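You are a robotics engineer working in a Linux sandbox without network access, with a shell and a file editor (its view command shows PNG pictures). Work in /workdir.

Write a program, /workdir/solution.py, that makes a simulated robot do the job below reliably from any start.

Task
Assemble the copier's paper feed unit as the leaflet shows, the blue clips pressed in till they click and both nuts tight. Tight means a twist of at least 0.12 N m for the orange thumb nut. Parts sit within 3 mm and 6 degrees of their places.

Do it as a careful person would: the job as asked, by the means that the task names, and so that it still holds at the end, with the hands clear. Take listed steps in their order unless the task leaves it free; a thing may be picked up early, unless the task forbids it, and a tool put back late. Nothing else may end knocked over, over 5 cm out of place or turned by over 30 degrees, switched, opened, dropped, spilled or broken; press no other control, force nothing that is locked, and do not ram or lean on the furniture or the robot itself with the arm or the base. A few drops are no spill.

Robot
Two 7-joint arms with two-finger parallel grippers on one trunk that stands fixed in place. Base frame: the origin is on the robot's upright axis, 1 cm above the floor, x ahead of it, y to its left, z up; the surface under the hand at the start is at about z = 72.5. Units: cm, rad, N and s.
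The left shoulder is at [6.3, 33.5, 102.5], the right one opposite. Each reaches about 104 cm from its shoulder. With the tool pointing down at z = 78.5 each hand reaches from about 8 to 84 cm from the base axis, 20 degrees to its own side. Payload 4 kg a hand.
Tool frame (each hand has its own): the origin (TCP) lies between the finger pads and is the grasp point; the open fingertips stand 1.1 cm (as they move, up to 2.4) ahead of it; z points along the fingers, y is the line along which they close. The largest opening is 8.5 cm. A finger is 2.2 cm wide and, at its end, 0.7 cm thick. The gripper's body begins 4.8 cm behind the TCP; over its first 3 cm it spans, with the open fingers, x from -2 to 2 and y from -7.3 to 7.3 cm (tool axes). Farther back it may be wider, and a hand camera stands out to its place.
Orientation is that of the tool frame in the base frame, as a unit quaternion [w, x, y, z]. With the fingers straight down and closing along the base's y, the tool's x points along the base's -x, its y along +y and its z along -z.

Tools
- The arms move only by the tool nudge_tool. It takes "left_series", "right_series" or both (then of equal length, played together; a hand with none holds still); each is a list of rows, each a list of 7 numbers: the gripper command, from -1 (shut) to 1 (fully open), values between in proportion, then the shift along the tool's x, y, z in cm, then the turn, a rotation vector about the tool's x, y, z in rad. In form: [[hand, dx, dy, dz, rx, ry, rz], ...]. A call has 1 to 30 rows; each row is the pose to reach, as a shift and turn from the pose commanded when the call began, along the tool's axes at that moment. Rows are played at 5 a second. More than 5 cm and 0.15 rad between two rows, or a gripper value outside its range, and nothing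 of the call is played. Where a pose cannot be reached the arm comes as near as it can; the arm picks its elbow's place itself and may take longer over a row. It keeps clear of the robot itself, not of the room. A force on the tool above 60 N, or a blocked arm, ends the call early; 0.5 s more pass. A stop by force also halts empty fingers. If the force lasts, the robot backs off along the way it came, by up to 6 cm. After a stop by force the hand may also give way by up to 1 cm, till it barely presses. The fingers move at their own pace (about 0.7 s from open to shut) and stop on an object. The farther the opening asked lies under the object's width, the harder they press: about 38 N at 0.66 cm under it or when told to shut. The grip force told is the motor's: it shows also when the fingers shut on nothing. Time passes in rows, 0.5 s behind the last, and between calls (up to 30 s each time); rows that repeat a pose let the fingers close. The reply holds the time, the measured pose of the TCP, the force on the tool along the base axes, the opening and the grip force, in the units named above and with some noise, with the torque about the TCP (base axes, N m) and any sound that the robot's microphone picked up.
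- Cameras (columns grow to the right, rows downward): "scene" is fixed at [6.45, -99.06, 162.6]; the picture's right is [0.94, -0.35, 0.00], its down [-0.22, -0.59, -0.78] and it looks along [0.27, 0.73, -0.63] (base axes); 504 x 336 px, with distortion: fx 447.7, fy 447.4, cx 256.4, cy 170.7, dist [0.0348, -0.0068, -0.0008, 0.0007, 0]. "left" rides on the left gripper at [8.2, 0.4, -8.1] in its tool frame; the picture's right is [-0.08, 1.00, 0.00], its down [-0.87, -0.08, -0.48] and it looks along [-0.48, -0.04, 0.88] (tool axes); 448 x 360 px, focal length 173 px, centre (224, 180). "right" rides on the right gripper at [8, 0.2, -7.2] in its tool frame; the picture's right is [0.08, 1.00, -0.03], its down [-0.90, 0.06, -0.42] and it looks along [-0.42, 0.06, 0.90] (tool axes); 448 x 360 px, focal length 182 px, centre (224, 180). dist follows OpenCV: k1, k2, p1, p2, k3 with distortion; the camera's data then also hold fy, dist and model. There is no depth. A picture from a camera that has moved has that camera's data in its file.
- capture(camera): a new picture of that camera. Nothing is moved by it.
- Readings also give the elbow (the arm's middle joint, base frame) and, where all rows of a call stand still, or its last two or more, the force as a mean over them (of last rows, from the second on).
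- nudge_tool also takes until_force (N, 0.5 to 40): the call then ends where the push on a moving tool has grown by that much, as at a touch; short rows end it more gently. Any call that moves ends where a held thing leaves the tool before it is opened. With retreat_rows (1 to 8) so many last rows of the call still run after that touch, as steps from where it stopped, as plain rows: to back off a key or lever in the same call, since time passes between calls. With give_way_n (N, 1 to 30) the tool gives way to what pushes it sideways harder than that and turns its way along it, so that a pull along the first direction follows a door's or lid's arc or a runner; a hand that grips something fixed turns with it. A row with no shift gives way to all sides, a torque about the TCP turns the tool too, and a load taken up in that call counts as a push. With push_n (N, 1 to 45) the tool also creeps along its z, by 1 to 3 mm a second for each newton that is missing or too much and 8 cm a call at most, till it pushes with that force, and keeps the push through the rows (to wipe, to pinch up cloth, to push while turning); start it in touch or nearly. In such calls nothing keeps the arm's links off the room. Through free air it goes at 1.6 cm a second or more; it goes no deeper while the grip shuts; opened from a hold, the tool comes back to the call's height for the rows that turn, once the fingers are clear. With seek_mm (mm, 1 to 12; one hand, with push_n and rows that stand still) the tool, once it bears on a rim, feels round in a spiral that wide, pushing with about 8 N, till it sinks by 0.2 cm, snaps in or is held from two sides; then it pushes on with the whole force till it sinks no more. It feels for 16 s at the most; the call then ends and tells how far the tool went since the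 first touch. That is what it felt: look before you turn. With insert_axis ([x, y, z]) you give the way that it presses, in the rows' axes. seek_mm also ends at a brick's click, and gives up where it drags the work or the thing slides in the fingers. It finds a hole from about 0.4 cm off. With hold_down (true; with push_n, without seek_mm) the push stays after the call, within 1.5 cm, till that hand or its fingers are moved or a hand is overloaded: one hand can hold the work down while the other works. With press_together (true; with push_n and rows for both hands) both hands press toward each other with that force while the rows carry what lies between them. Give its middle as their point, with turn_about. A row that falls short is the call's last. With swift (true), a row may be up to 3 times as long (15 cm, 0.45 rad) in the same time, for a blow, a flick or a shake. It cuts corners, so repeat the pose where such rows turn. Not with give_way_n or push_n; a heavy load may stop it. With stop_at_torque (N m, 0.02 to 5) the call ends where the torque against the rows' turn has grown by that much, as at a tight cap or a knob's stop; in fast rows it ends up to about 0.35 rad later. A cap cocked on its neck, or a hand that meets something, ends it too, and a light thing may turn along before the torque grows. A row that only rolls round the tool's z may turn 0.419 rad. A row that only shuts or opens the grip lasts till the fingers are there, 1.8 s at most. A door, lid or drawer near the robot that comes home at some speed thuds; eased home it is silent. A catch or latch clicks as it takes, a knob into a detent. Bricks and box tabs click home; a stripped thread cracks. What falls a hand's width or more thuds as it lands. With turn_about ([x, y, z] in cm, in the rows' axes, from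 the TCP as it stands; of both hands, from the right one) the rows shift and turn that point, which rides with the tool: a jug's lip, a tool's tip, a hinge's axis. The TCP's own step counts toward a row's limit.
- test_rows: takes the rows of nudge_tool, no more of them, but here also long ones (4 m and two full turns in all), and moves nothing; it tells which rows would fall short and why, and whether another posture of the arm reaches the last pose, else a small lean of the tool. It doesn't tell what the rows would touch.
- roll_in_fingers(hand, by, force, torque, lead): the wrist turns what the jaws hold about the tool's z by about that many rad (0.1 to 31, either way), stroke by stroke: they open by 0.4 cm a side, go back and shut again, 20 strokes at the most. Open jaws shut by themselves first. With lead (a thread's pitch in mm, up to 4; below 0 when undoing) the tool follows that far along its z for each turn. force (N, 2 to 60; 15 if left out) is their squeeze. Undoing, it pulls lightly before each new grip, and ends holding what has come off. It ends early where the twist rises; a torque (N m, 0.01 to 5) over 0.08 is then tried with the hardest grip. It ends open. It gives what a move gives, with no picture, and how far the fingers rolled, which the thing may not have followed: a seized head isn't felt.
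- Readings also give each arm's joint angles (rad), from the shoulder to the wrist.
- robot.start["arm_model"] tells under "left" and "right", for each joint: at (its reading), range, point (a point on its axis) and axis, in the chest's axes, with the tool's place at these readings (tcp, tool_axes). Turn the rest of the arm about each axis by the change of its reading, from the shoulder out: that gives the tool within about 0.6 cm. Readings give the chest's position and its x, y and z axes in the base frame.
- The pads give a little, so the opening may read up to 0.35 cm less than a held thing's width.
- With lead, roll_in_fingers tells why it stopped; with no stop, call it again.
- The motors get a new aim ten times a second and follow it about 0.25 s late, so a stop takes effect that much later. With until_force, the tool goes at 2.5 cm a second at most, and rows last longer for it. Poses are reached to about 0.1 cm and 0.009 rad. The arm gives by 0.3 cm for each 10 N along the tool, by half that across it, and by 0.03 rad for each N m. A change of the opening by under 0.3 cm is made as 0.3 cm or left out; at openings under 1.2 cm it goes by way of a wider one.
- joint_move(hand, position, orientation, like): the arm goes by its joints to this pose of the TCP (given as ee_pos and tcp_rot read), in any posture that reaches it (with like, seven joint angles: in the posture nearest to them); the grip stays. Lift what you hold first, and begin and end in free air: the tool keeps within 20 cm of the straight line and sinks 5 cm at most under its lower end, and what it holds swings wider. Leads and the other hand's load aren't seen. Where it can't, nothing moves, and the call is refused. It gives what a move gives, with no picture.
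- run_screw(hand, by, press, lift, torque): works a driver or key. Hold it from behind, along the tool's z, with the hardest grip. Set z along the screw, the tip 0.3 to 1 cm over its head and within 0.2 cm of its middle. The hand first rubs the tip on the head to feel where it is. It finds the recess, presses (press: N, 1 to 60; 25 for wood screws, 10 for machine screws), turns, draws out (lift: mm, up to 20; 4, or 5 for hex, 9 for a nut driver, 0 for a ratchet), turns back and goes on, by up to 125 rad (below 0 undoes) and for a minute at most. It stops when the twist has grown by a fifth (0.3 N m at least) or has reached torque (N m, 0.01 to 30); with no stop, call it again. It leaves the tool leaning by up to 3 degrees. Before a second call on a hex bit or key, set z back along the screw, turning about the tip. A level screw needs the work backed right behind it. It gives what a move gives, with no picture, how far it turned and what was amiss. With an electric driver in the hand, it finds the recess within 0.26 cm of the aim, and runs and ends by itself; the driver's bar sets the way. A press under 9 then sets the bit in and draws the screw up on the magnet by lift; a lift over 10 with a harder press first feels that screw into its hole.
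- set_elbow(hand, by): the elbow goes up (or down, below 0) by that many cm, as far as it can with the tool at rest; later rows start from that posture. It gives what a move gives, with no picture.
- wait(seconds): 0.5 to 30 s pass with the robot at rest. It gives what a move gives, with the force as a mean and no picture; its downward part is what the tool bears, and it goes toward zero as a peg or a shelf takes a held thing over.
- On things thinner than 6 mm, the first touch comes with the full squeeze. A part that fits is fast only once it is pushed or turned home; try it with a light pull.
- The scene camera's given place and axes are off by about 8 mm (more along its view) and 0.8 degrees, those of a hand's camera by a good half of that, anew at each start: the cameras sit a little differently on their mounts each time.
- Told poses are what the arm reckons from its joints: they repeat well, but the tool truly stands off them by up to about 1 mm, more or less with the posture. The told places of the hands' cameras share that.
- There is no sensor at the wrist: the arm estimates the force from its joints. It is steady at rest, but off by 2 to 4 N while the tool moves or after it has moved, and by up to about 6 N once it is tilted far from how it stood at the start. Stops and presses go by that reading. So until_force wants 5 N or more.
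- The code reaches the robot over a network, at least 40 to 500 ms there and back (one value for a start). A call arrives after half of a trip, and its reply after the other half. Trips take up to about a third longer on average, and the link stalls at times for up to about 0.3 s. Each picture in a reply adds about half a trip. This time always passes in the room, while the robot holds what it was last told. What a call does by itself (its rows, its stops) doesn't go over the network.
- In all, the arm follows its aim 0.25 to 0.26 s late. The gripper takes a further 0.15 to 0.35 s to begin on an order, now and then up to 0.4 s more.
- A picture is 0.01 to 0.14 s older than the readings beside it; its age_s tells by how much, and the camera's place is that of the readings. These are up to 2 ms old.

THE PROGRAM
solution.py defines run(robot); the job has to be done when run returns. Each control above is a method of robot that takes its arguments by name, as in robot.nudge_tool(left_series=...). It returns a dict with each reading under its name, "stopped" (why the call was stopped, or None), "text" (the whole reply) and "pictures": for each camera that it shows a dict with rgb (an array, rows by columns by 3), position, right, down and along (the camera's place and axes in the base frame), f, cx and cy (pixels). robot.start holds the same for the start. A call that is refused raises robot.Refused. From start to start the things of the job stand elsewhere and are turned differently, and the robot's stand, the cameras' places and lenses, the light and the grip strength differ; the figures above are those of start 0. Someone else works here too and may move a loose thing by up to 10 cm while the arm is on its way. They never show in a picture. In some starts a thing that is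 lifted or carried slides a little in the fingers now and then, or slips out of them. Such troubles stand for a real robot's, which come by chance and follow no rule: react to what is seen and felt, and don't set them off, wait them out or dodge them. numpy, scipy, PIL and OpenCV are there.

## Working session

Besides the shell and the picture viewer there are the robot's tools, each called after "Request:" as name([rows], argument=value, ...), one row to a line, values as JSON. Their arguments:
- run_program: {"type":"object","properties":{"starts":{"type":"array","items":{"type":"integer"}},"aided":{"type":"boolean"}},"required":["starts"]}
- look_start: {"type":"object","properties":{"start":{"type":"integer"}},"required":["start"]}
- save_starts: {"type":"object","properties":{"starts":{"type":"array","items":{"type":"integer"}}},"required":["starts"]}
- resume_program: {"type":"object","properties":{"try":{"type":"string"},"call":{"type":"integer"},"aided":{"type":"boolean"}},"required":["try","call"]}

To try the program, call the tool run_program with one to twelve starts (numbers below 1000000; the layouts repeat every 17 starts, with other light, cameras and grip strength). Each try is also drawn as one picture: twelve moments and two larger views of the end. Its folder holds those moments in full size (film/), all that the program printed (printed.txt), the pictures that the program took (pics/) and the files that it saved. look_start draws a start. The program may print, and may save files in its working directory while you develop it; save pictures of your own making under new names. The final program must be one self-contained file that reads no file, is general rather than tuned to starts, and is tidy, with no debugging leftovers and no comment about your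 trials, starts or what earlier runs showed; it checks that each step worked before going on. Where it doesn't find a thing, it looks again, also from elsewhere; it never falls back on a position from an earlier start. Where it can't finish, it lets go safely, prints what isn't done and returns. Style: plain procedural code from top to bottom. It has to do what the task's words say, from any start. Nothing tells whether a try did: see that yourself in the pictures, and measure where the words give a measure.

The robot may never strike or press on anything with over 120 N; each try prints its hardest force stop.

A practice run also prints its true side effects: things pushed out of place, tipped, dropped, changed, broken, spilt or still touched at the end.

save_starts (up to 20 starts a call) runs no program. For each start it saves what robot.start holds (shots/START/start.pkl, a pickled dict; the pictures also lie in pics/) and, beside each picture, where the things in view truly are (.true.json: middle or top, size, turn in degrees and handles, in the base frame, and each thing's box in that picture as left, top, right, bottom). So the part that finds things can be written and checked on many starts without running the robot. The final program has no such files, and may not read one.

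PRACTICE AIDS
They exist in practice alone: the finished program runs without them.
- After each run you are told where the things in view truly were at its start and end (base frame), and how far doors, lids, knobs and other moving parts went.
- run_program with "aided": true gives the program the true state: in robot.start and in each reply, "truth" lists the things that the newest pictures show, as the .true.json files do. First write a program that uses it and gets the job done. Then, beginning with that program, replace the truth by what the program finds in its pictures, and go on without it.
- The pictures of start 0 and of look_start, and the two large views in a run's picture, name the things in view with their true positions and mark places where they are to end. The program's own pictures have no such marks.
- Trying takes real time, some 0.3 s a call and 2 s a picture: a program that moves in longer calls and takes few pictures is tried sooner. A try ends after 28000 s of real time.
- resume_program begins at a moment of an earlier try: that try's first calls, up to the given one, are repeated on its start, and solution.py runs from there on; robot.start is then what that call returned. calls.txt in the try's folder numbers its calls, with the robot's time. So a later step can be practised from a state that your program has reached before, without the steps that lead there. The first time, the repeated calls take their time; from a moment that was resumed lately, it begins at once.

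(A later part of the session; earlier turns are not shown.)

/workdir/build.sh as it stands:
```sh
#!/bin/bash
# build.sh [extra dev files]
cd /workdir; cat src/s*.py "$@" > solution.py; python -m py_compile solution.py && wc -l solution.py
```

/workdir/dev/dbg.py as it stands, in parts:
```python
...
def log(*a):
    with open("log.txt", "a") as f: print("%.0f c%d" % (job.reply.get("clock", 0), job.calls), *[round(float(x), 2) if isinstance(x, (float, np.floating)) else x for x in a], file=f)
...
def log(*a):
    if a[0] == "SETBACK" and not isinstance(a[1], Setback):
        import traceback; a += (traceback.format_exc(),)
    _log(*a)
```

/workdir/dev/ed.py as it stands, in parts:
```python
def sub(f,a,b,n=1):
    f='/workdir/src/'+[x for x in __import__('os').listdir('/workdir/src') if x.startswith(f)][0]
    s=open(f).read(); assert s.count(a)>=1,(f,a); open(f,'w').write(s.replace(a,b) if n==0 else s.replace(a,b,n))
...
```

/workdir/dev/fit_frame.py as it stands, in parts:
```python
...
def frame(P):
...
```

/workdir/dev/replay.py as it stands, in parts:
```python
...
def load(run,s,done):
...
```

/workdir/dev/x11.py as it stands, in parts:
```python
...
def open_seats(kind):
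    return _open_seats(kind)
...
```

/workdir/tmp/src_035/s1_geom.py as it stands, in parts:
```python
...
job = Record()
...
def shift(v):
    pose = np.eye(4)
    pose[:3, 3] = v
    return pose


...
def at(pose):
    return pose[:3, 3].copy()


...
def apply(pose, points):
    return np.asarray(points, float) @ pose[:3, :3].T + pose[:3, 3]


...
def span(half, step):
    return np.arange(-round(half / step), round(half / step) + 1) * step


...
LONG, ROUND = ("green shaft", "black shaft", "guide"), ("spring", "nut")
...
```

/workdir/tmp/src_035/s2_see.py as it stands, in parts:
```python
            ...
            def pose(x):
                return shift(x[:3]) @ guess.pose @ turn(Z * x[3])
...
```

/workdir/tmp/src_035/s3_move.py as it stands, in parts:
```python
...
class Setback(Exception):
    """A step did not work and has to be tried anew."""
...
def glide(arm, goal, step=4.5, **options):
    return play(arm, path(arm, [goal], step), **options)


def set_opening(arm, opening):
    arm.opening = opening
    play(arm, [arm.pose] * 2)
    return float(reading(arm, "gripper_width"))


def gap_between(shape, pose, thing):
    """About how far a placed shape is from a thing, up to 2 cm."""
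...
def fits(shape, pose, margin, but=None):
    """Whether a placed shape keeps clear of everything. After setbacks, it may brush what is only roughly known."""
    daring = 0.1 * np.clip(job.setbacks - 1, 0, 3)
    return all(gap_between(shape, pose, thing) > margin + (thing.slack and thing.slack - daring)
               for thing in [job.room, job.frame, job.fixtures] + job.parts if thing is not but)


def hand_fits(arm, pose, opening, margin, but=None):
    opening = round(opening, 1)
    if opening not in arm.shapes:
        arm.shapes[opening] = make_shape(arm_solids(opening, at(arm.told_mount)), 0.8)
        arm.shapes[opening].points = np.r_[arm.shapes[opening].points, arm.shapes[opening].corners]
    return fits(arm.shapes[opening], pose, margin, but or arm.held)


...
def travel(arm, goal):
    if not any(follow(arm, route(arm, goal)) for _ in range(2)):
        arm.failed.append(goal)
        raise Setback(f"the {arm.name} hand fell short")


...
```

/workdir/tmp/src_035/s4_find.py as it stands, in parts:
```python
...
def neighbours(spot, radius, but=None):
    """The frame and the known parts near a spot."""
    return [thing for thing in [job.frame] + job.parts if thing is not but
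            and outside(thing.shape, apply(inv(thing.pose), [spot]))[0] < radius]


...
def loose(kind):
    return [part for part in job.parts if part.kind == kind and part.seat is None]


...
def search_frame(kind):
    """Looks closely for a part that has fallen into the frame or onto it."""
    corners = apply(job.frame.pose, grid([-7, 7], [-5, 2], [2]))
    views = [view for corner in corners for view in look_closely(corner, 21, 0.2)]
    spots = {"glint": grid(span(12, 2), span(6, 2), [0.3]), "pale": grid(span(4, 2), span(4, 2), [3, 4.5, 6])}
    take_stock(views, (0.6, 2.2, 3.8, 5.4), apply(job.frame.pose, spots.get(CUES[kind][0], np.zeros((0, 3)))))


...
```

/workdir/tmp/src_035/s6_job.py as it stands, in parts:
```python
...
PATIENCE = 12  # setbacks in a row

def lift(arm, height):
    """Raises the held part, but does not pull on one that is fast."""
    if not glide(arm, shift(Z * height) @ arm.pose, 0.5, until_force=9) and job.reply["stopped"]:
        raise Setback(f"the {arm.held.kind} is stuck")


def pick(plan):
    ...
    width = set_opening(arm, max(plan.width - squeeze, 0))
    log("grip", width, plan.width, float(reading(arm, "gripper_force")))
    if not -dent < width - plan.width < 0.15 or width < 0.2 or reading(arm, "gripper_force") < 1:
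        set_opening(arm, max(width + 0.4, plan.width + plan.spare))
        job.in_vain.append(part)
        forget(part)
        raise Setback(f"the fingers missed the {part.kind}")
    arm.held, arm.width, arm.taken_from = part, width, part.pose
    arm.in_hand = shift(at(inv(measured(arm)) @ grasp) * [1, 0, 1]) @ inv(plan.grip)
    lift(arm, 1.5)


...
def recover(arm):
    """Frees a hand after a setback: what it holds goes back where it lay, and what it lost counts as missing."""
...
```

```bash
cd /workdir && sed -n 155,260p runs/036_start409/log.txt | cut -c1-220; sed -n '/^46[0-9] /,/^484 /p' runs/036_start409/moves.txt | cut -c1-230; cat dev/pics.py
```

```text
561 c425 plan fit right [ 0.    -0.     2.444] [ 0.    -0.     0.     1.074] [-0.    -0.     0.     0.913]
565 c427 hover 106 [ 0.065 -0.01  -0.   ] 0.73 1.09
570 c430 grip 1.73 1.68 65.4
574 c433 hold 107 ([-0.01, -0.0, -0.01], 0.0, 4.3, 0.18) ([-0.01, -0.0, -0.15], -0.03, 5.1, 0.48)  T[-0.1, -0.1, -0.1] t1
574 c433 frame [ 0.079 -0.002 -0.042 -0.    -0.    -0.004] [0.762]
576 c435 hold 108 ([-0.01, 0.0, -0.01], -0.0, 4.5, 0.35) ([-0.0, -0.0, -0.06], -0.01, 4.5, 0.48)  T[-0.0, -0.1, -0.1] t1
576 c435 frame [ 0.088 -0.003 -0.001 -0.    -0.    -0.006] [0.8]
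579 c437 lowered [0.041 0.    0.538]
579 c437 rim 0.02
583 c440 lowered [0.011 0.035 0.144]
587 c442 push 38 snap [-1.7 -2.3  6.9]
590 c444 == clip cpu 73
599 c456 stock clip [6.2, 6.2, 1.8, 0.4, 0.3, -0.0] 2
599 c456 stock nut [3.1, -0.5, -2.1] 0
608 c462 inspect clip 114 ([-3.36, 4.25, 1.49], 2, 180, 6.0, 0.65, 'T[0.0, -0.0, -0.0] t180')
608 c463 plan move clip right 1.3 [-0.543  0.     2.458] [ 0.102  0.228 -0.    -0.912] [36.226  2.048 77.38   0.125  0.217 -0.    -1.271]
614 c465 hover 115 [ 0.01   0.028 -0.   ] 0.77 1.25
620 c468 grip 1.32 1.3 55.7
624 c471 hold 116 ([-0.01, 0.0, -0.01], 0.0, 3.5, 0.38) ([0.11, -0.0, 0.49], -0.02, -0.6, 0.28)  T[-0.0, -0.0, 0.0] t180
629 c473 lowered [-0.053  0.02   0.219]
632 c475 == clip cpu 82
641 c482 inspect clip 118 ([-11.02, -10.03, 0.91], 2, 180, 6.9, 0.73, 'T[-0.0, -0.0, -0.0] t180')
641 c483 plan move clip left 2.86 [-0.153  0.     2.524] [-0.607  0.349  0.    -1.367] [56.54  -2.925 76.79  -0.762  0.     0.     1.401]
646 c485 hover 119 [-0.033 -0.159 -0.017] 0.77 0.75
653 c488 grip 2.83 2.86 72.2
660 c492 hold 120 ([-0.02, 0.0, -0.01], 0.0, 5.5, 0.58) ([-0.44, 0.01, 0.49], 0.0, 5.3, 0.69)  T[0.0, -0.0, 0.1] t96
664 c494 lowered [0.008 0.079 0.108]
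667 c496 == clip cpu 83
677 c503 inspect clip 122 ([-3.07, 10.98, 0.64], 1, 96, 6.7, 0.59, 'T[-0.0, -0.1, 0.0] t96')
677 c504 plan move clip right 1.68 [-0.211  0.     3.044] [ 0.999 -0.035  0.     1.701] [56.54  -6.634 77.367  0.68  -0.     0.    -1.671]
682 c506 hover 123 [ 0.058  0.059 -0.   ] 0.8 1.0
688 c509 grip 1.73 1.68 60.5
695 c513 hold 124 ([-0.0, -0.0, -0.0], -0.0, 4.4, 0.64) ([0.06, 0.0, -0.09], -0.01, 4.5, 0.63)  T[0.1, -0.2, -0.0] t2
698 c515 lowered [ 0.022 -0.025  0.253]
701 c517 == clip cpu 85
706 c523 inspect clip 126 ([-2.86, 11.01, 0.91], 0, 0, 5.7, 0.59, 'T[0.0, -0.1, -0.0] t0')
706 c524 plan fit right [ 0.    -0.     2.444] [ 0.    -0.     0.     1.012] [-0.    -0.     0.     0.857]
710 c526 hover 127 [ 0.055 -0.049  0.   ] 0.67 1.15
715 c529 grip 1.73 1.68 63.5
719 c532 hold 128 ([-0.01, -0.0, -0.01], 0.0, 4.3, 0.39) ([-0.01, -0.0, -0.09], -0.03, 4.1, 0.52)  T[-0.1, -0.0, -0.0] t0
719 c532 frame [ 0.125 -0.004 -0.056 -0.001 -0.    -0.008] [0.877]
720 c534 hold 129 ([-0.01, -0.0, -0.01], -0.0, 4.4, 0.58) ([-0.0, -0.0, -0.04], -0.02, 4.3, 0.58)  T[-0.1, -0.1, -0.0] t0
720 c534 frame [ 0.104 -0.012 -0.033 -0.001 -0.    -0.007] [0.879]
723 c536 lowered [ 0.053 -0.029  0.557]
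723 c536 rim 0.04
726 c539 lowered [0.002 0.015 0.495]
729 c540 ring 0.06 [0.002 0.005 0.315] [-1.2  1.4  0.2]
731 c542 lowered [0.002 0.015 0.135]
735 c544 push 38 snap [-2.1 -2.   3.2]
738 c546 == clip cpu 86
746 c558 stock clip [1.2, 1.0] 2
792 c614 stock guide [31.7, 8.1, 2.8] 0
792 c614 stock clip [6.4, 6.4, 2.3, 2.0, -0.3] 1
792 c614 stock nut [6.2, 5.4, -0.6, -0.8, -0.8] 0
810 c620 inspect clip 153 ([-4.42, -14.08, 0.64], 1, 96, 6.1, 0.6, 'T[0.1, -0.1, 0.0] t96')
810 c621 plan move clip right 1.68 [-0.211  0.     2.834] [ 0.946  0.325 -0.     1.929] [33.983  6.847 77.204  0.589  0.34  -0.    -1.582]
816 c623 hover 154 [ 0.014  0.083 -0.   ] 0.82 1.1
822 c626 grip 1.73 1.68 62.1
830 c630 hold 155 ([0.0, -0.0, 0.0], -0.0, 2.9, 0.22) ([0.14, 0.0, 0.3], -0.02, -0.4, 0.49)  T[0.0, -0.1, 0.0] t3
833 c632 lowered [ 0.074 -0.07   0.261]
836 c634 == clip cpu 103
846 c641 inspect clip 157 ([-16.97, -11.9, 0.92], 0, 0, 6.7, 0.74, 'T[-0.0, -0.1, -0.0] t0')
850 c643 plan fit right [ 0.3   -0.     2.444] [-0.    -0.     0.     1.102] [ 0.    0.   -0.   -1.95]
856 c645 hover 158 [ 0.02  -0.056 -0.   ] 0.66 1.04
862 c648 grip 1.73 1.68 61.3
871 c652 hold 159 ([0.0, -0.0, 0.0], -0.0, 4.8, 0.5) ([-0.0, 0.0, 0.02], -0.0, 4.7, 0.53)  T[-0.0, -0.1, -0.1] t0
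871 c652 frame [-0.027  0.026  0.01   0.     0.    -0.004] [0.716]
873 c654 hold 160 ([-0.01, 0.0, -0.01], -0.0, 4.3, 0.38) ([-0.01, 0.0, -0.08], -0.02, 4.2, 0.62)  T[0.0, -0.1, -0.1] t0
873 c654 frame [-0.017  0.012  0.001  0.     0.    -0.003] [0.754]
876 c656 lowered [0.033 0.036 0.538]
876 c656 rim 0.02
879 c659 lowered [0.003 0.01  0.135]
883 c661 push 38 snap [ 1.  -0.9 -1.8]
886 c663 == clip cpu 105
899 c676 stock clip [4.9, 0.9, -0.0, 0.0] 0
905 c682 inspect clip 166 ([-11.66, -0.06, 1.21], 1, 96, 4.0, 0.63, 'T[-0.1, -0.2, -0.0] t96')
905 c683 plan move clip left 2.86 [0.514 0.    2.253] [-0.24   0.069  0.     1.352] [56.54  -3.501 76.913 -0.25   0.     0.     1.041]
911 c685 hover 167 [-0.038 -0.027 -0.   ] 0.72 0.82
916 c688 grip 2.88 2.86 59.7
920 c691 hold 168 ([-0.01, -0.01, -0.01], -0.0, 6.3, 0.58) ([-0.03, -0.01, 0.0], -0.0, 6.3, 0.64)  T[-0.0, -0.1, -0.0] t95
923 c693 lowered [0.008 0.061 0.225]
926 c695 == clip cpu 110
936 c702 inspect clip 170 ([-3.04, 10.94, 0.64], 1, 96, 6.1, 0.62, 'T[0.0, -0.1, 0.0] t96')
936 c703 plan move clip right 1.68 [-0.211  0.     2.834] [ 1.    -0.013  0.     1.711] [56.54  -6.502 77.204  0.68  -0.     0.    -1.671]
941 c705 hover 171 [ 0.073  0.077 -0.   ] 0.83 1.08
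946 c708 grip 1.73 1.68 62.1
955 c712 hold 172 ([0.0, 0.0, 0.0], -0.0, 3.4, 0.25) ([0.06, -0.0, 0.07], -0.03, 2.5, 0.42)  T[0.0, -0.1, -0.1] t6
959 c714 lowered [ 0.051 -0.084  0.334]
962 c716 == clip cpu 111
968 c722 inspect clip 174 ([-3.03, 11.03, 0.92], 0, 0, 6.3, 0.61, 'T[0.0, -0.1, -0.0] t0')
968 c723 plan fit right [ 0.3   -0.     2.444] [ 0.    -0.     0.     1.005] [ 0.     0.    -0.    -1.912]
972 c725 hover 175 [ 0.051 -0.039  0.   ] 0.74 1.08
977 c728 grip 1.73 1.68 54.0
986 c732 hold 176 ([0.0, -0.0, -0.0], 0.0, 5.4, 0.45) ([-0.0, -0.0, 0.01], 0.0, 5.1, 0.44)  T[-0.0, -0.1, 0.0] t0
986 c732 frame [-0.005  0.057 -0.003  0.001  0.    -0.008] [0.789]
987 c734 hold 177 ([-0.0, 0.0, 0.0], -0.0, 4.6, 0.32) ([-0.01, 0.0, -0.01], -0.02, 4.6, 0.44)  T[-0.0, -0.0, -0.0] t0
987 c734 frame [-0.018  0.075 -0.023  0.001 -0.    -0.009] [0.935]
990 c736 lowered [ 0.002 -0.038  0.536]
990 c736 rim 0.02
993 c739 lowered [ 0.013 -0.002  0.134]
998 c741 push 38 snap [-0.2 -1.6  2.7]
1001 c743 == guide cpu 112
1009 c750 inspect guide 179 ([-22.19, 3.16, 1.43], 0, 0, 34.2, 0.82, 'T[0.0, -0.1, -0.0] t0')
1009 c751 plan fit left [-0.    0.    2.37] [ 0.     0.    -0.     1.255] [-0.    -0.     0.     0.722]
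1014 c753 hover 180 [-0.02  -0.04   0.001] 0.94 0.74
1019 c756 grip 0.36 0.36 69.2
461 608.4 r nudge 2  [-8.59  1.4   8.21] F [-0.2, -0.8, -0.8] w 8.52 0.1 q [0.9, 0.8, 0.4, 1.5, -0.4, 0.9, -0.4] E 132 
464 613.8 r nudge 4  [-2.3   6.36  8.53] F [0.1, -0.6, -0.6] w 8.52 0.0 q [0.6, 0.9, 0.4, 1.3, -0.5, 1.2, -0.5] E 129 
466 616.3 r nudge 3  [-2.54  5.85  6.08] F [0.2, -1.8, 0.1] w 2.33 0.1 q [0.6, 0.9, 0.4, 1.3, -0.5, 1.2, -0.5] E 128 
467 618.0 r nudge 5 {'until_force': 8} [-2.8   5.27  3.65] F [0.4, -1.8, 1.2] w 2.33 0.0 q [0.7, 0.9, 0.4, 1.4, -0.5, 1.1, -0.5] E 127 
468 619.6 r nudge 2  [-2.8   5.28  3.67] F [0.5, -1.5, 1.7] w 1.32 55.7 q [0.7, 0.9, 0.4, 1.4, -0.5, 1.1, -0.5] E 127 
469 621.0 r nudge 4 {'until_force': 9} [-2.72  5.34  5.05] F [0.6, -4.7, -5.1] w 1.32 56.3 q [0.7, 0.9, 0.4, 1.4, -0.5, 1.2, -0.5] E 128 
470 624.5 r nudge 14  [-10.32  -9.06   4.63] F [0.6, -1.9, 0.0] w 1.32 55.7 q [0.9, 0.8, 0.4, 1.7, -0.7, 0.9, -0.7] E 133 {'heard': 'pop'}
472 626.4 r nudge 2  [-10.37  -9.08   3.67] F [0.0, -1.7, 0.0] w 1.32 56.2 q [0.9, 0.8, 0.4, 1.7, -0.7, 0.9, -0.7] E 132 
473 628.6 r nudge 8 {'until_force': 6} [-10.33  -9.08   3.1 ] F [-0.3, -0.9, 0.5] w 1.32 56.0 q [0.9, 0.8, 0.4, 1.7, -0.7, 0.9, -0.7] E 132 {'stopped': 'touch'}
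474 630.0 r nudge 2  [-10.34  -9.09   3.1 ] F [-0.4, -0.8, 0.3] w 1.92 0.1 q [0.9, 0.8, 0.4, 1.7, -0.7, 0.9, -0.7] E 132 
475 631.7 r nudge 6  [-9.62 -8.04  7.97] F [0.2, -1.6, -2.3] w 1.92 0.0 q [0.9, 0.7, 0.4, 1.7, -0.6, 1.0, -0.7] E 134 
476 635.7 r nudge 13  [41.88 -2.88 25.16] F [0.7, 0.4, -1.5] w 1.92 0.2 q [0.0, 0.3, 0.6, 1.7, -0.2, 1.2, 0.6] E 142 
478 640.0 l nudge 13  [ -7.27 -13.56   7.55] F [0.3, -0.9, -1.0] w 8.52 0.0 q [0.9, 0.6, -0.0, 1.9, 0.0, 0.7, -0.9] E 137 
481 641.3 l nudge 2  [-15.73 -13.2    7.42] F [0.1, -0.9, 0.4] w 8.52 0.2 q [0.7, 0.5, -0.0, 2.1, 0.0, 0.5, -0.8] E 139 
484 645.9 l nudge 10  [-15.15  -7.5    6.61] F [0.7, -0.6, 1.1] w 8.52 0.1 q [-0.0, 0.8, -0.3, 1.9, -0.7, 0.8, -0.7] E 132 
from lib import *
ims=[]
for a in sys.argv[1:]:
    d,ns=a.split(':'); R,s=d.split('_')
    for n in ns.split(','):
        im=np.asarray(pickle.load(open('/workdir/runs/%03d_start%s/v%03d.pkl'%(int(R),s,int(n)),'rb'))['pic']['rgb'])[::-1,::-1].copy()[90:]
        cv2.putText(im,d+':'+n,(3,14),0,.5,(255,0,255),1); ims.append(im)
sheet(ims,min(len(ims),3),'/workdir/tmp/a.png')
```

```bash
cd /workdir && for s in 414 418; do echo == $s; grep -n -E "SETBACK|INJECT|inspect|plan |stock" runs/036_start$s/log.txt | cut -c1-200 | tail -45; done
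```

```text
== 414
261:1013 c701 plan fit left [-0.     0.     2.442] [-0.    -0.     0.     0.984] [-0.     0.     0.     1.074]
275:1054 c729 inspect clip 171 ([-24.01, -15.44, 1.24], 3, 121, 5.0, 0.57, 'T[0.0, 0.1, 0.2] t121')
276:1057 c731 plan move clip right 1.34 [ 0.11  -0.     2.576] [-0.433 -0.339  0.    -1.991] [45.073  8.951 77.683 -0.     0.482  0.    -0.743]
282:1088 c750 inspect clip 175 ([-20.05, -13.95, 0.95], 2, 180, 7.7, 0.49, 'T[0.2, 0.1, 0.1] t180')
283:1088 c751 plan move clip left 2.96 [-0.199  0.     2.429] [-0.999  0.036  0.     1.825] [43.977  7.69  77.15   0.462 -0.     0.     0.837]
289:1117 c769 inspect clip 179 ([-19.8, -13.99, 0.66], 1, 96, 5.5, 0.6, 'T[0.1, 0.1, 0.1] t96')
290:1117 c770 plan move clip left 1.74 [-0.197  0.     2.828] [-1.     0.001  0.     1.815] [47.059  2.345 77.424 -0.589  0.34   0.    -1.363]
297:1149 c790 inspect clip 183 ([-12.15, -11.07, 0.95], 0, 0, 6.2, 0.63, 'T[0.2, 0.1, 0.1] t0')
298:1152 c792 plan fit right [ 0.3   -0.     2.442] [-0.    -0.     0.     0.334] [ 0.    -0.     0.    -1.938]
310:1202 c825 stock clip [0.7, 0.7, 0.0, 0.0] 1
311:1244 c880 stock guide [30.9, 8.2, 5.3] 0
312:1244 c880 stock clip [1.1, 0.8, 0.5, 0.2] 1
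313:1244 c880 stock nut [7.1, 4.3, -0.0, -0.4, -0.8] 0
314:1272 c904 stock clip [4.4, 4.2, 3.9, 3.5, 3.1, 2.6] 0
315:1293 c910 inspect clip 218 ([-6.85, 2.04, 2.24], 0, 17, 4.3, 0.09, 'T[0.7, 0.3, -0.1] t131')
316:1293 c910 SETBACK no hand can take the clip
318:1300 c916 inspect clip 220 ([-7.0, 2.0, 1.98], 2, 180, 2.8, 0.27, 'T[0.7, 0.1, 0.1] t131')
319:1300 c916 SETBACK the clip is not where it was
321:1310 c929 stock clip [1.0, 0.2, 0.0, -0.6] 1
322:1332 c953 stock clip [4.6, 3.8, 3.8, 3.0, 2.9, 2.5] 0
323:1353 c959 inspect clip 234 ([-6.93, 1.89, 1.54], 2, 180, 3.8, 0.34, 'T[0.8, 0.2, 0.6] t131')
324:1353 c959 SETBACK no hand can take the clip
326:1360 c965 inspect clip 236 ([-7.13, 1.74, 1.09], 2, 180, 2.4, 0.29, 'T[1.0, -0.1, 1.0] t131')
327:1360 c965 SETBACK no hand can take the clip
329:1370 c972 inspect clip 238 ([-7.41, 1.0, 1.74], 2, 165, 1.6, 0.44, 'T[1.7, -0.4, 0.4] t131')
330:1370 c972 SETBACK the clip is not where it was
332:1387 c997 stock clip [4.3, 3.1, 3.1, 3.1, 3.1, 2.7] 0
333:1407 c1003 inspect clip 248 ([-6.87, 1.91, 1.54], 2, 180, 3.6, 0.33, 'T[0.8, 0.2, 0.6] t131')
334:1407 c1003 SETBACK no hand can take the clip
336:1413 c1009 inspect clip 250 ([-7.12, 1.83, 1.61], 2, 173, 3.7, 0.42, 'T[0.9, -0.0, 0.5] t131')
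337:1413 c1009 SETBACK no hand can take the clip
339:1420 c1016 inspect clip 252 ([-7.31, 1.72, 1.0], 2, 180, 2.2, 0.32, 'T[1.0, -0.2, 1.1] t131')
340:1420 c1016 SETBACK no hand can take the clip
342:1430 c1023 inspect clip 254 ([-7.34, 1.62, 1.09], 2, 170, 1.7, 0.29, 'T[1.1, -0.3, 1.0] t131')
343:1430 c1023 SETBACK the clip is not where it was
345:1481 c1080 stock guide [30.4, 8.3, 5.6] 0
346:1481 c1080 stock clip [1.5, 0.9, 0.2, -0.2] 1
347:1481 c1080 stock nut [5.9, 3.8, 0.3, -0.3, -0.4] 0
348:1512 c1104 stock clip [4.8, 4.5, 3.8, 3.4, 2.9, 2.8] 0
349:1535 c1110 inspect clip 282 ([-6.93, 2.01, 1.95], 2, 180, 3.2, 0.33, 'T[0.7, 0.2, 0.1] t131')
350:1535 c1110 SETBACK no hand can take the clip
352:1542 c1116 inspect clip 284 ([-6.98, 1.86, 1.54], 2, 180, 2.4, 0.31, 'T[0.9, 0.1, 0.6] t131')
353:1542 c1116 SETBACK no hand can take the clip
355:1549 c1123 inspect clip 286 ([-6.78, 2.02, 2.05], 2, 180, 2.6, 0.27, 'T[0.7, 0.3, 0.0] t131')
356:1549 c1123 SETBACK no hand can take the clip
== 418
302:1659 c1236 stock guide [36.3, 8.9, 5.9] 0
303:1659 c1236 stock clip [1.1, 0.1, 0.1, -0.2] 1
304:1659 c1236 stock nut [8.7, 6.2, -0.4, -0.9, -0.9] 0
305:1696 c1262 stock clip [2.2, 1.9, 1.6, 1.3, 1.2, 1.0] 1
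306:1696 c1262 SETBACK no clip is to be seen
308:1762 c1318 stock guide [36.3, 9.2, 5.5] 0
309:1762 c1318 stock clip [1.7, 0.3, 0.0, -0.1] 1
310:1762 c1318 stock nut [8.8, 6.7, -0.5, -1.0, -1.7] 0
311:1800 c1344 stock clip [1.9, 1.7, 1.7, 1.6, 1.2, 0.9] 1
312:1800 c1344 SETBACK no clip is to be seen
314:1845 c1370 stock clip [1.7, 1.7, 1.6, 1.5, 1.0, 0.7] 1
315:1909 c1426 stock guide [37.0, 6.6, 5.7] 0
316:1909 c1426 stock clip [1.5, 1.2, 1.1, 0.7] 1
317:1909 c1426 stock nut [8.1, 6.0, -0.5, -0.8, -1.2] 0
318:1909 c1426 SETBACK no clip is to be seen
320:1966 c1482 stock guide [37.0, 6.4, 5.9] 0
321:1966 c1482 stock clip [1.6, 1.1, 0.3, 0.2] 1
322:1966 c1482 stock nut [8.9, 6.4, -0.5, -0.8, -1.2] 0
323:2001 c1508 stock clip [2.0, 1.8, 1.2, 1.2, 0.8, 0.8] 1
324:2001 c1508 SETBACK no clip is to be seen
326:2068 c1564 stock guide [35.9, 9.2, 5.6] 0
327:2068 c1564 stock clip [0.7, 0.7, 0.2, -0.1] 1
328:2068 c1564 stock nut [8.5, 6.3, -0.2, -0.8, -1.7] 0
329:2103 c1590 stock clip [2.2, 1.8, 1.5, 1.4, 1.0, 1.0] 1
330:2103 c1590 SETBACK no clip is to be seen
332:2145 c1616 stock clip [2.0, 1.7, 1.6, 1.2, 1.0, 0.9] 1
333:2211 c1672 stock guide [34.9, 6.5, 5.0] 0
334:2211 c1672 stock clip [1.2, 0.8, 0.7, -0.1] 1
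335:2211 c1672 stock nut [8.7, 6.6, 1.2, -0.5, -0.7] 0
336:2211 c1672 SETBACK no clip is to be seen
338:2267 c1728 stock guide [35.9, 9.1, 5.8] 0
339:2267 c1728 stock clip [1.2, 0.8, 0.3, 0.1] 1
340:2267 c1728 stock nut [8.7, 6.6, -0.1, -0.6, -1.8] 0
341:2303 c1754 stock clip [2.2, 2.1, 1.5, 1.3, 1.2, 1.2] 1
342:2303 c1754 SETBACK no clip is to be seen
344:2369 c1810 stock guide [37.1, 8.5, 5.7] 0
345:2369 c1810 stock clip [1.1, 0.8, 0.1, -0.1] 1
346:2369 c1810 stock nut [9.2, 6.5, -0.4, -0.8, -1.7] 0
347:2406 c1836 stock clip [1.6, 1.4, 1.4, 1.1, 0.9, 0.8] 1
348:2406 c1836 SETBACK no clip is to be seen
350:2451 c1862 stock clip [1.8, 1.8, 1.7, 1.6, 1.2, 1.2] 1
351:2517 c1918 stock guide [36.8, 7.4, 5.5] 0
352:2517 c1918 stock clip [1.0, 0.7, 0.3, 0.2] 1
353:2517 c1918 stock nut [8.7, 6.4, -0.5, -1.0, -1.2] 0
354:2517 c1918 SETBACK no clip is to be seen
```

```bash
cd /workdir/dev && grep -n -E "SETBACK|INJECT" ../runs/036_start418/log.txt | head -12; cat > t_.py <<'E'
from lib import *
import glob
for s in (418,414):
    fs=sorted(glob.glob('/workdir/runs/036_start%d/v*.pkl'%s))[-40:]
    seen=set()
    for f in fs:
        d=pickle.load(open(f,'rb')); F=np.linalg.inv(d['frame'][0])
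        for t in d['truth']:
            if 'clip' in t['name']:
                p=(F@np.r_[t['centre'],1])[:3].round(1)
                k=tuple(p.round(0))
                if k not in seen: seen.add(k); print(s,f[-8:],p,t['tilt'],t['yaw'])
    print(len(glob.glob('/workdir/runs/036_start%d/v*.pkl'%s)))
E
python t_.py
```

```text
24:178 c141 INJECT pad [ 1.172 -0.484  2.   ]
25:182 c144 SETBACK the pad slipped
53:390 c280 INJECT bearing [0.457 0.446 3.9  ]
54:394 c283 SETBACK the bearing slipped
61:413 c299 INJECT bearing [-0.425  0.403  3.9  ]
62:417 c302 SETBACK the bearing slipped
99:583 c429 SETBACK the bearing is not where it was
198:1029 c745 INJECT clip [-0.005  0.328  2.04 ]
199:1033 c748 SETBACK the clip slipped
288:1419 c1041 SETBACK no clip is to be seen
295:1528 c1135 SETBACK no clip is to be seen
300:1614 c1180 SETBACK the clip is not where it was
418 v510.pkl [-9.2 -2.2  5.1] 0 -84.0
418 v510.pkl [-9.2  2.4  5.1] 0 96.0
418 v510.pkl [-7.5 -0.7  1.8] 121 131.0
418 v510.pkl [ 9.1 -2.2  5.1] 0 96.0
549
414 v247.pkl [-7.2  2.7  2.1] 131 -41.0
414 v247.pkl [ 9.4 -1.9  5.3] 0 84.0
414 v247.pkl [-9.4  2.9  5.3] 0 84.0
414 v247.pkl [-9.5 -1.9  5.3] 0 84.0
286
```

```bash
cd /workdir/dev && python pics.py 36_414:281,282,285 36_418:510,511,512 
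```

```text
(no output)
```

View /workdir/tmp/a.png

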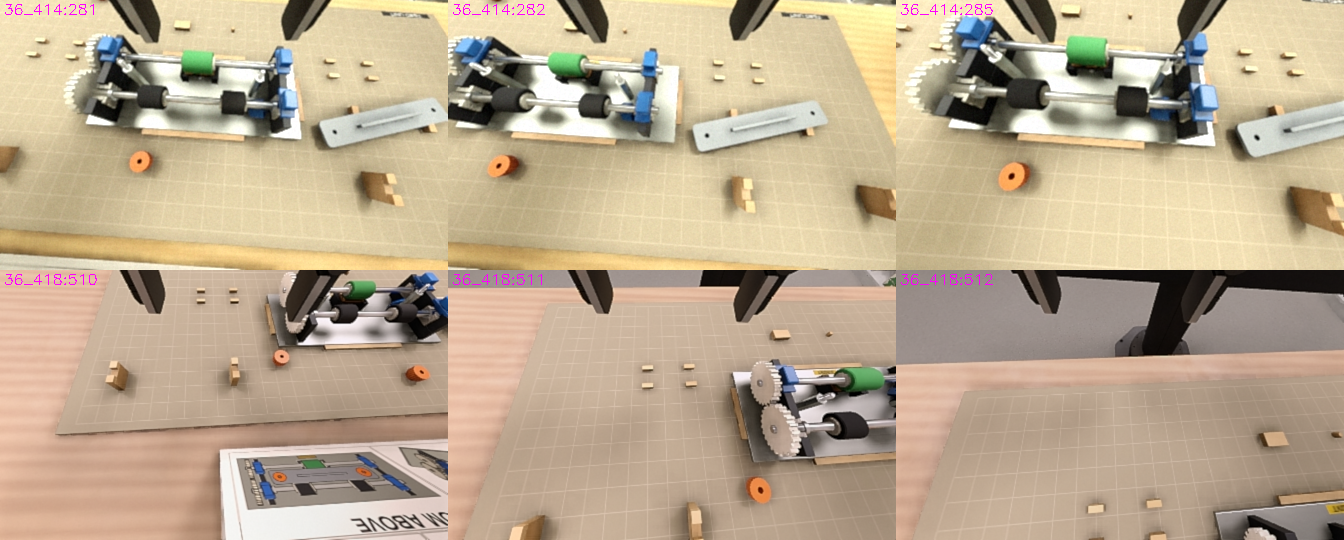

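```bash
cd /workdir/dev && cat ed.py && cat > e_.py <<'E'
from ed import *
sub('s6','''def lift(arm, height):
    """Raises the held part, but does not pull on one that is fast."""
    if not glide(arm, shift(Z * height) @ arm.pose, 0.5, until_force=9) and job.reply["stopped"]:
        raise Setback(f"the {arm.held.kind} is stuck")
''','''def lift(arm, height, aside=0.0):
    """Raises the held part, but does not pull on one that is fast."""
    if not glide(arm, shift(Z * height + aside) @ arm.pose, 0.5, until_force=9) and job.reply["stopped"]:
        raise Setback(f"the {arm.held.kind} is stuck")


def draw_out(arm):
    """Raises the part just taken. One that lies under a fitted shaft is first drawn aside."""
    def is_clear(aside):
        return all(gap_between(part.shape, shift(aside + Z * height) @ part.pose, other) > -0.1
                   for other in above for height in np.arange(0.5, 5, 0.5))

    part = arm.held
    above = [other for other in neighbours(at(part.pose), 3, part)
             if other is not job.frame and other.seat and other.kind in LONG and part.kind not in LONG]
    if not is_clear(0):
        ways = (job.frame.pose[:3, 1] * y for y in sorted(span(5, 0.25), key=abs))
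        lift(arm, 0.15, next((1.2 * way for way in ways if is_clear(way)
                              and hand_fits(arm, shift(way + 0.15 * Z) @ arm.pose, arm.width, -0.2)), 0))
    lift(arm, 5 if above else 1.5)
''')
sub('s6','''@ inv(plan.grip)
    lift(arm, 1.5)''','''@ inv(plan.grip)
    draw_out(arm)''')
E
python e_.py && cat > x12.py <<'E'

# clips let go so that they lie in the frame near a shaft
DROPS = {"clip": 4}
_fit_part, _lift = fit_part, lift
def lift(arm, height, aside=0.0):
    log("lift", height, aside)
    _lift(arm, height, aside)
def fit_part(plan):
    arm, kind = plan.arm, plan.part.kind
    if kind == "guide":
        job.setbacks = PATIENCE; raise Setback("test over")
    if DROPS.get(kind) and len(open_seats(kind)) == DROPS[kind]:
        DROPS[kind] -= 1
        rng = np.random.default_rng(int(abs(job.frame.pose[0, 3]) * 1e4) + job.calls)
        spot = [(rng.uniform(-4.5, 4.5), rng.uniform(3.2, 4.2), 4), (rng.uniform(-4, 4), rng.uniform(-0.3, 1), 4), (rng.choice([-1, 1]) * rng.uniform(4, 6), rng.uniform(-4, -3), 4)][rng.integers(3)]
        goal = shift(apply(job.frame.pose, spot) - at(plan.target)) @ plan.target @ inv(arm.in_hand)
        while not (hand_fits(arm, goal, arm.width + 1.2, 0.5) and fits(arm.held.shape, goal @ arm.in_hand, 0.5, arm.held)): goal = shift(Z * 0.5) @ goal
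        travel(arm, goal); log("INJECT", kind, np.array(spot)); job.setbacks = 0; job.in_vain = []
        set_opening(arm, arm.width + 1.2); set_opening(arm, arm.width + 1.2)
        try: set_opening(arm, 0)
        except Setback:
            recover(arm); search_frame("clip"); log("found", [apply(inv(job.frame.pose), at(p.pose)).round(1).tolist() for p in loose("clip")]); raise
    _fit_part(plan)
E
cd .. && ./build.sh dev/dbg.py dev/x12.py
```

```text
def sub(f,a,b,n=1):
    f='/workdir/src/'+[x for x in __import__('os').listdir('/workdir/src') if x.startswith(f)][0]
    s=open(f).read(); assert s.count(a)>=1,(f,a); open(f,'w').write(s.replace(a,b) if n==0 else s.replace(a,b,n))
def put(f,name,text):
    """replace def name(...) by text"""
    f='/workdir/src/'+[x for x in __import__('os').listdir('/workdir/src') if x.startswith(f)][0]
    s=open(f).read(); a=s.index('\ndef %s('%name)+1; b=s.find('\n\n\n',a); b=len(s) if b<0 else b+3
    open(f,'w').write(s[:a]+(text.strip('\n')+('\n\n\n' if s[b-3:b]=='\n\n\n' else '\n') if text else '')+s[b:])
1814 solution.py
```

Request:
run_program(starts=[420,421,422,423,424], aided=true)

```text
start 420: the program ran to its end; ended at 1119 s after 789 calls; force stops 0; side effects: feed clip1 on the floor; picture: runs/037_start420/film.png
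truly, at the start (base frame, cm): pad spring middle [42.0, -0.9, 74.8], turned 180.0 degrees; cork separation pad middle [43.2, -4.9, 75.2], turned -93.0 degrees; white bearing middle [38.0, 12.8, 75.1], turned 171.0 degrees; white bearing middle [44.0, 12.2, 75.1], turned 172.0 degrees; white bearing middle [35.7, -31.1, 75.1], turned -15.0 degrees; white bearing middle [63.9, -4.1, 75.1], turned 105.0 degrees; green pick roller shaft middle [64.1, 23.4, 76.9], turned -93.0 degrees; black transport roller shaft middle [61.8, -28.2, 76.9], turned -93.0 degrees; paper guide middle [56.9, 21.9, 75.6], turned -93.0 degrees; blue bearing clip middle [39.9, 16.7, 74.9], turned -7.0 degrees; blue bearing clip middle [42.0, 26.4, 74.9], turned -172.0 degrees; blue bearing clip middle [34.2, -14.7, 74.3], turned -2.0 degrees; blue bearing clip middle [38.2, -20.8, 74.9], turned 127.0 degrees; orange thumb nut middle [39.7, -12.4, 74.9], turned -141.0 degrees; orange thumb nut middle [66.3, -9.1, 74.9], turned 155.0 degrees; feed unit frame middle [53.9, -1.6, 77.4], turned -93.0 degrees
truly, at the end (base frame, cm): cork separation pad middle [51.7, -1.4, 76.2], turned -93.0 degrees; white bearing middle [52.1, 7.7, 77.4], turned -93.0 degrees; white bearing middle [56.7, 7.4, 77.4], turned -93.0 degrees; white bearing middle [51.2, -10.6, 77.4], turned -93.0 degrees; white bearing middle [55.8, -10.8, 77.4], turned 87.0 degrees; green pick roller shaft middle [51.7, -1.9, 77.8], turned -93.0 degrees; black transport roller shaft middle [56.3, -2.1, 77.8], turned -93.0 degrees; paper guide middle [56.9, 21.9, 75.6], turned -93.0 degrees; blue bearing clip middle [56.7, 7.5, 79.2], turned 87.0 degrees; blue bearing clip middle [52.1, 7.7, 79.2], turned -93.0 degrees; blue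 bearing clip middle [53.2, -5.1, 75.7], turned -92.0 degrees; orange thumb nut middle [39.7, -12.4, 74.9], turned -141.0 degrees; orange thumb nut middle [66.3, -9.1, 74.9], turned 155.0 degrees
Setback: the clip slipped.
Setback: the clip slipped.
Setback: no hand can take the clip.
Setback: no hand can take the clip.
Setback: no hand can take the clip.
Setback: the clip has moved.
Setback: the clip is not where it was.
Setback: no hand can take the clip.
Setback: no hand can take the clip.
Setback: no hand can take the clip.
Setback: no hand can take the clip.
Setback: the clip slipped.
Setback: no hand can take the clip.
Setback: no hand can take the clip.
Setback: no hand can take the clip.
Setback: no hand can take the clip.
Setback: no hand can take the clip.
Setback: no hand can take the clip.
Setback: no hand can take the clip.
Setback: no hand can take the clip.
Setback: no hand can take the clip.
Setback: no hand can take the clip.
Setback: no hand can take the clip.
Not fitted: 2 x clip, 1 x guide, 2 x nut (no hand can take the clip).

start 421: the program ran to its end; ended at 1134 s after 798 calls; force stops 0; side effects: none; picture: runs/037_start421/film.png
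truly, at the start (base frame, cm): pad spring middle [60.3, 6.2, 75.2], turned -45.0 degrees; cork separation pad middle [57.1, -3.8, 75.7], turned -96.0 degrees; white bearing middle [55.0, 18.9, 75.5], turned -65.0 degrees; white bearing middle [56.2, 11.6, 75.5], turned -169.0 degrees; white bearing middle [74.8, -9.7, 75.5], turned 20.0 degrees; white bearing middle [67.8, -34.6, 75.5], turned 120.0 degrees; green pick roller shaft middle [79.1, 22.1, 77.3], turned 84.0 degrees; black transport roller shaft middle [73.5, -27.4, 77.3], turned -96.0 degrees; paper guide middle [72.0, 21.1, 76.1], turned -96.0 degrees; blue bearing clip middle [55.7, 30.0, 75.3], turned 177.0 degrees; blue bearing clip middle [82.0, -0.3, 75.3], turned -172.0 degrees; blue bearing clip middle [68.6, -25.6, 75.3], turned -28.0 degrees; blue bearing clip middle [60.1, -25.5, 75.6], turned 2.0 degrees; orange thumb nut middle [49.5, -12.9, 75.4], turned 172.0 degrees; orange thumb nut middle [59.9, -15.0, 75.4], turned 93.0 degrees; feed unit frame middle [67.6, -1.3, 77.8], turned -96.0 degrees
truly, at the end (base frame, cm): cork separation pad middle [65.5, -1.0, 76.6], turned -97.0 degrees; white bearing middle [70.8, 7.2, 77.7], turned -96.0 degrees; white bearing middle [66.5, 7.7, 77.7], turned -96.0 degrees; white bearing middle [64.5, -9.7, 77.7], turned -97.0 degrees; white bearing middle [61.2, -29.3, 75.5], turned 119.0 degrees; green pick roller shaft middle [79.1, 22.1, 77.3], turned 84.0 degrees; black transport roller shaft middle [73.5, -27.4, 77.3], turned -96.0 degrees; paper guide middle [72.0, 21.1, 76.1], turned -96.0 degrees; blue bearing clip middle [55.7, 30.0, 75.3], turned 177.0 degrees; blue bearing clip middle [81.9, -0.4, 75.3], turned -179.0 degrees; blue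 bearing clip middle [68.6, -25.6, 75.3], turned -28.0 degrees; blue bearing clip middle [60.1, -25.5, 75.6], turned 2.0 degrees; orange thumb nut middle [49.5, -12.9, 75.4], turned 172.0 degrees; orange thumb nut middle [59.9, -15.0, 75.4], turned 93.0 degrees
Setback: the fingers missed the bearing.
Setback: the bearing is not where it was.
Setback: the bearing is not where it was.
Setback: the bearing is not where it was.
Setback: the bearing is not where it was.
Setback: the bearing is not where it was.
Setback: the bearing is not where it was.
Setback: the bearing is not where it was.
Setback: the fingers missed the bearing.
Setback: the bearing is not where it was.
Setback: the bearing is not where it was.
Setback: the bearing is not where it was.
Not fitted: 1 x bearing, 1 x green shaft, 1 x black shaft, 4 x clip, 1 x guide, 2 x nut (the bearing is not where it was).

start 422: the program ran to its end; ended at 1786 s after 1472 calls; force stops 0; side effects: none; picture: runs/037_start422/film.png
truly, at the start (base frame, cm): pad spring middle [36.7, 17.6, 75.2], turned 119.0 degrees; cork separation pad middle [36.0, 3.6, 75.7], turned -87.0 degrees; white bearing middle [56.6, 16.2, 75.5], turned 89.0 degrees; white bearing middle [59.5, 18.6, 75.5], turned 84.0 degrees; white bearing middle [30.9, -6.1, 75.5], turned -64.0 degrees; white bearing middle [31.3, 5.2, 75.5], turned 60.0 degrees; green pick roller shaft middle [54.6, 34.5, 77.3], turned -87.0 degrees; black transport roller shaft middle [57.2, -18.2, 77.3], turned -87.0 degrees; paper guide middle [47.3, 32.3, 76.1], turned -87.0 degrees; blue bearing clip middle [27.8, 32.2, 75.3], turned 84.0 degrees; blue bearing clip middle [27.3, 15.4, 75.1], turned -155.0 degrees; blue bearing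 clip middle [55.8, 4.6, 75.3], turned 34.0 degrees; blue bearing clip middle [30.9, -2.5, 75.3], turned 130.0 degrees; orange thumb nut middle [30.4, -13.3, 75.3], turned -67.0 degrees; orange thumb nut middle [45.4, -9.5, 75.3], turned -32.0 degrees; feed unit frame middle [46.6, 8.1, 77.9], turned -87.0 degrees
truly, at the end (base frame, cm): white bearing middle [49.4, -1.2, 77.8], turned 93.0 degrees; white bearing middle [48.5, 17.6, 77.8], turned 93.0 degrees; white bearing middle [44.7, -1.4, 77.8], turned -87.0 degrees; white bearing middle [43.7, 17.3, 77.8], turned 93.0 degrees; green pick roller shaft middle [44.3, 7.6, 78.3], turned -87.0 degrees; black transport roller shaft middle [49.0, 7.8, 78.3], turned -87.0 degrees; paper guide middle [47.3, 32.3, 76.1], turned -87.0 degrees; blue bearing clip middle [48.4, 9.6, 76.6], turned 93.0 degrees; blue bearing clip middle [43.7, 17.3, 79.7], turned 93.0 degrees; blue bearing clip middle [44.7, 2.5, 75.9], turned -177.0 degrees; blue bearing clip middle [48.4, 17.6, 79.7], turned -87.0 degrees; orange thumb nut middle [30.4, -13.3, 75.3], turned -67.0 degrees; orange thumb nut middle [45.4, -9.5, 75.3], turned -32.0 degrees
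Setback: the clip slipped.
Setback: the clip slipped.
Setback: the clip slipped.
Setback: no clip is to be seen.
Setback: no clip is to be seen.
Setback: no clip is to be seen.
Setback: the clip is not where it was.
Setback: the clip is not where it was.
Setback: the fingers missed the clip.
Setback: no clip is to be seen.
Setback: the fingers missed the clip.
Setback: no clip is to be seen.
Setback: no clip is to be seen.
Setback: no clip is to be seen.
Not fitted: 2 x clip, 1 x guide, 2 x nut (no clip is to be seen).

start 423: the program ran to its end; ended at 2234 s after 1793 calls; force stops 0; side effects: none; picture: runs/037_start423/film.png
truly, at the start (base frame, cm): pad spring middle [38.9, -5.7, 75.1], turned -167.0 degrees; cork separation pad middle [34.5, 1.4, 75.6], turned -83.0 degrees; white bearing middle [28.0, 26.9, 75.4], turned 116.0 degrees; white bearing middle [28.6, 21.1, 75.4], turned -66.0 degrees; white bearing middle [60.2, -9.9, 75.4], turned -89.0 degrees; white bearing middle [27.4, 11.0, 75.4], turned 106.0 degrees; green pick roller shaft middle [50.9, 33.1, 77.2], turned 97.0 degrees; black transport roller shaft middle [56.9, -18.8, 77.2], turned -83.0 degrees; paper guide middle [45.2, 29.8, 76.0], turned -91.0 degrees; blue bearing clip middle [23.6, 17.1, 74.6], turned 168.0 degrees; blue bearing clip middle [52.7, 18.7, 75.2], turned -178.0 degrees; blue bearing clip middle [55.1, 3.0, 75.2], turned -37.0 degrees; blue bearing clip middle [31.0, -24.5, 75.2], turned 72.0 degrees; orange thumb nut middle [30.6, -3.9, 75.2], turned -168.0 degrees; orange thumb nut middle [46.1, -10.9, 75.2], turned 38.0 degrees; feed unit frame middle [44.7, 6.6, 77.8], turned -83.0 degrees
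truly, at the end (base frame, cm): cork separation pad middle [42.5, 6.2, 76.5], turned -84.0 degrees; white bearing middle [43.6, -2.9, 77.7], turned 96.0 degrees; white bearing middle [41.4, 15.4, 77.7], turned -83.0 degrees; white bearing middle [48.2, -2.4, 77.7], turned -83.0 degrees; white bearing middle [46.1, 16.0, 77.7], turned 97.0 degrees; green pick roller shaft middle [42.5, 5.8, 78.2], turned -83.0 degrees; black transport roller shaft middle [47.2, 6.4, 78.2], turned -83.0 degrees; paper guide middle [45.2, 29.8, 76.0], turned -91.0 degrees; blue bearing clip middle [45.1, 9.9, 76.0], turned -168.0 degrees; blue bearing clip middle [46.0, 16.0, 79.6], turned 97.0 degrees; blue bearing clip middle [48.2, -2.4, 79.6], turned -83.0 degrees; blue bearing clip middle [41.4, 15.4, 79.6], turned -83.0 degrees; orange thumb nut middle [30.6, -3.9, 75.2], turned -168.0 degrees; orange thumb nut middle [46.1, -10.9, 75.2], turned 38.0 degrees
Setback: the clip slipped.
Setback: the clip is not where it was.
Setback: the clip slipped.
Setback: the clip is not where it was.
Setback: the clip is not where it was.
Setback: the clip is not where it was.
Setback: the clip is not where it was.
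Setback: no hand can take the clip.
Setback: the clip is not where it was.
Setback: the clip is not where it was.
Setback: the clip is not where it was.
Setback: the clip slipped.
Setback: the clip is not where it was.
Setback: the clip is not where it was.
Setback: the clip is not where it was.
Setback: the clip is not where it was.
Setback: the clip is not where it was.
Setback: the clip is not where it was.
Setback: the clip is not where it was.
Setback: the clip is not where it was.
Setback: the clip is not where it was.
Setback: the clip is not where it was.
Setback: the clip is not where it was.
Setback: the clip is not where it was.
Setback: the clip is not where it was.
Not fitted: 1 x clip, 1 x guide, 2 x nut (the clip is not where it was).

start 424: the program ran to its end; ended at 1446 s after 1043 calls; force stops 0; side effects: none; picture: runs/037_start424/film.png
truly, at the start (base frame, cm): pad spring middle [32.8, 5.9, 73.8], turned -116.0 degrees; cork separation pad middle [33.2, -4.9, 74.3], turned -94.0 degrees; white bearing middle [33.4, 27.1, 74.1], turned 71.0 degrees; white bearing middle [37.0, 15.8, 74.1], turned -125.0 degrees; white bearing middle [26.9, -0.6, 74.1], turned 58.0 degrees; white bearing middle [34.6, -14.3, 74.1], turned -164.0 degrees; green pick roller shaft middle [55.2, 23.3, 75.9], turned -94.0 degrees; black transport roller shaft middle [51.5, -29.0, 75.9], turned -94.0 degrees; paper guide middle [48.8, 21.6, 74.7], turned -103.0 degrees; blue bearing clip middle [59.4, 21.1, 73.9], turned -152.0 degrees; blue bearing clip middle [27.8, 6.7, 73.9], turned -108.0 degrees; blue bearing clip middle [55.0, 2.8, 73.9], turned -107.0 degrees; blue bearing clip middle [27.2, -22.0, 73.9], turned 152.0 degrees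; orange thumb nut middle [40.4, -21.0, 73.9], turned -140.0 degrees; orange thumb nut middle [25.5, -29.3, 73.9], turned 90.0 degrees; feed unit frame middle [44.2, -1.8, 76.5], turned -94.0 degrees
truly, at the end (base frame, cm): cork separation pad middle [41.9, -1.6, 75.2], turned -94.0 degrees; white bearing middle [47.3, 7.3, 76.4], turned 86.0 degrees; white bearing middle [42.6, 7.6, 76.4], turned -94.0 degrees; white bearing middle [41.2, -10.9, 76.4], turned 86.0 degrees; green pick roller shaft middle [41.9, -2.0, 76.9], turned -94.0 degrees; black transport roller shaft middle [46.5, -2.5, 76.9], turned -94.0 degrees; paper guide middle [48.9, 21.6, 74.7], turned -103.0 degrees; blue bearing clip middle [41.2, -10.9, 78.3], turned -94.0 degrees; blue bearing clip middle [42.6, 7.6, 78.3], turned 86.0 degrees; blue bearing clip middle [47.2, 7.3, 78.3], turned -94.0 degrees; blue bearing clip middle [45.9, -11.2, 78.3], turned 86.0 degrees; orange thumb nut middle [40.4, -21.0, 73.9], turned -140.0 degrees; orange thumb nut middle [25.5, -29.3, 73.9], turned 90.0 degrees
Setback: the bearing is not where it was.
Setback: the bearing is not where it was.
Setback: the clip slipped.
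Setback: the clip slipped.
Setback: the clip slipped.
Setback: the clip slipped.
Setback: the clip slipped.
Setback: test over.
Not fitted: 1 x guide, 2 x nut (test over).
```

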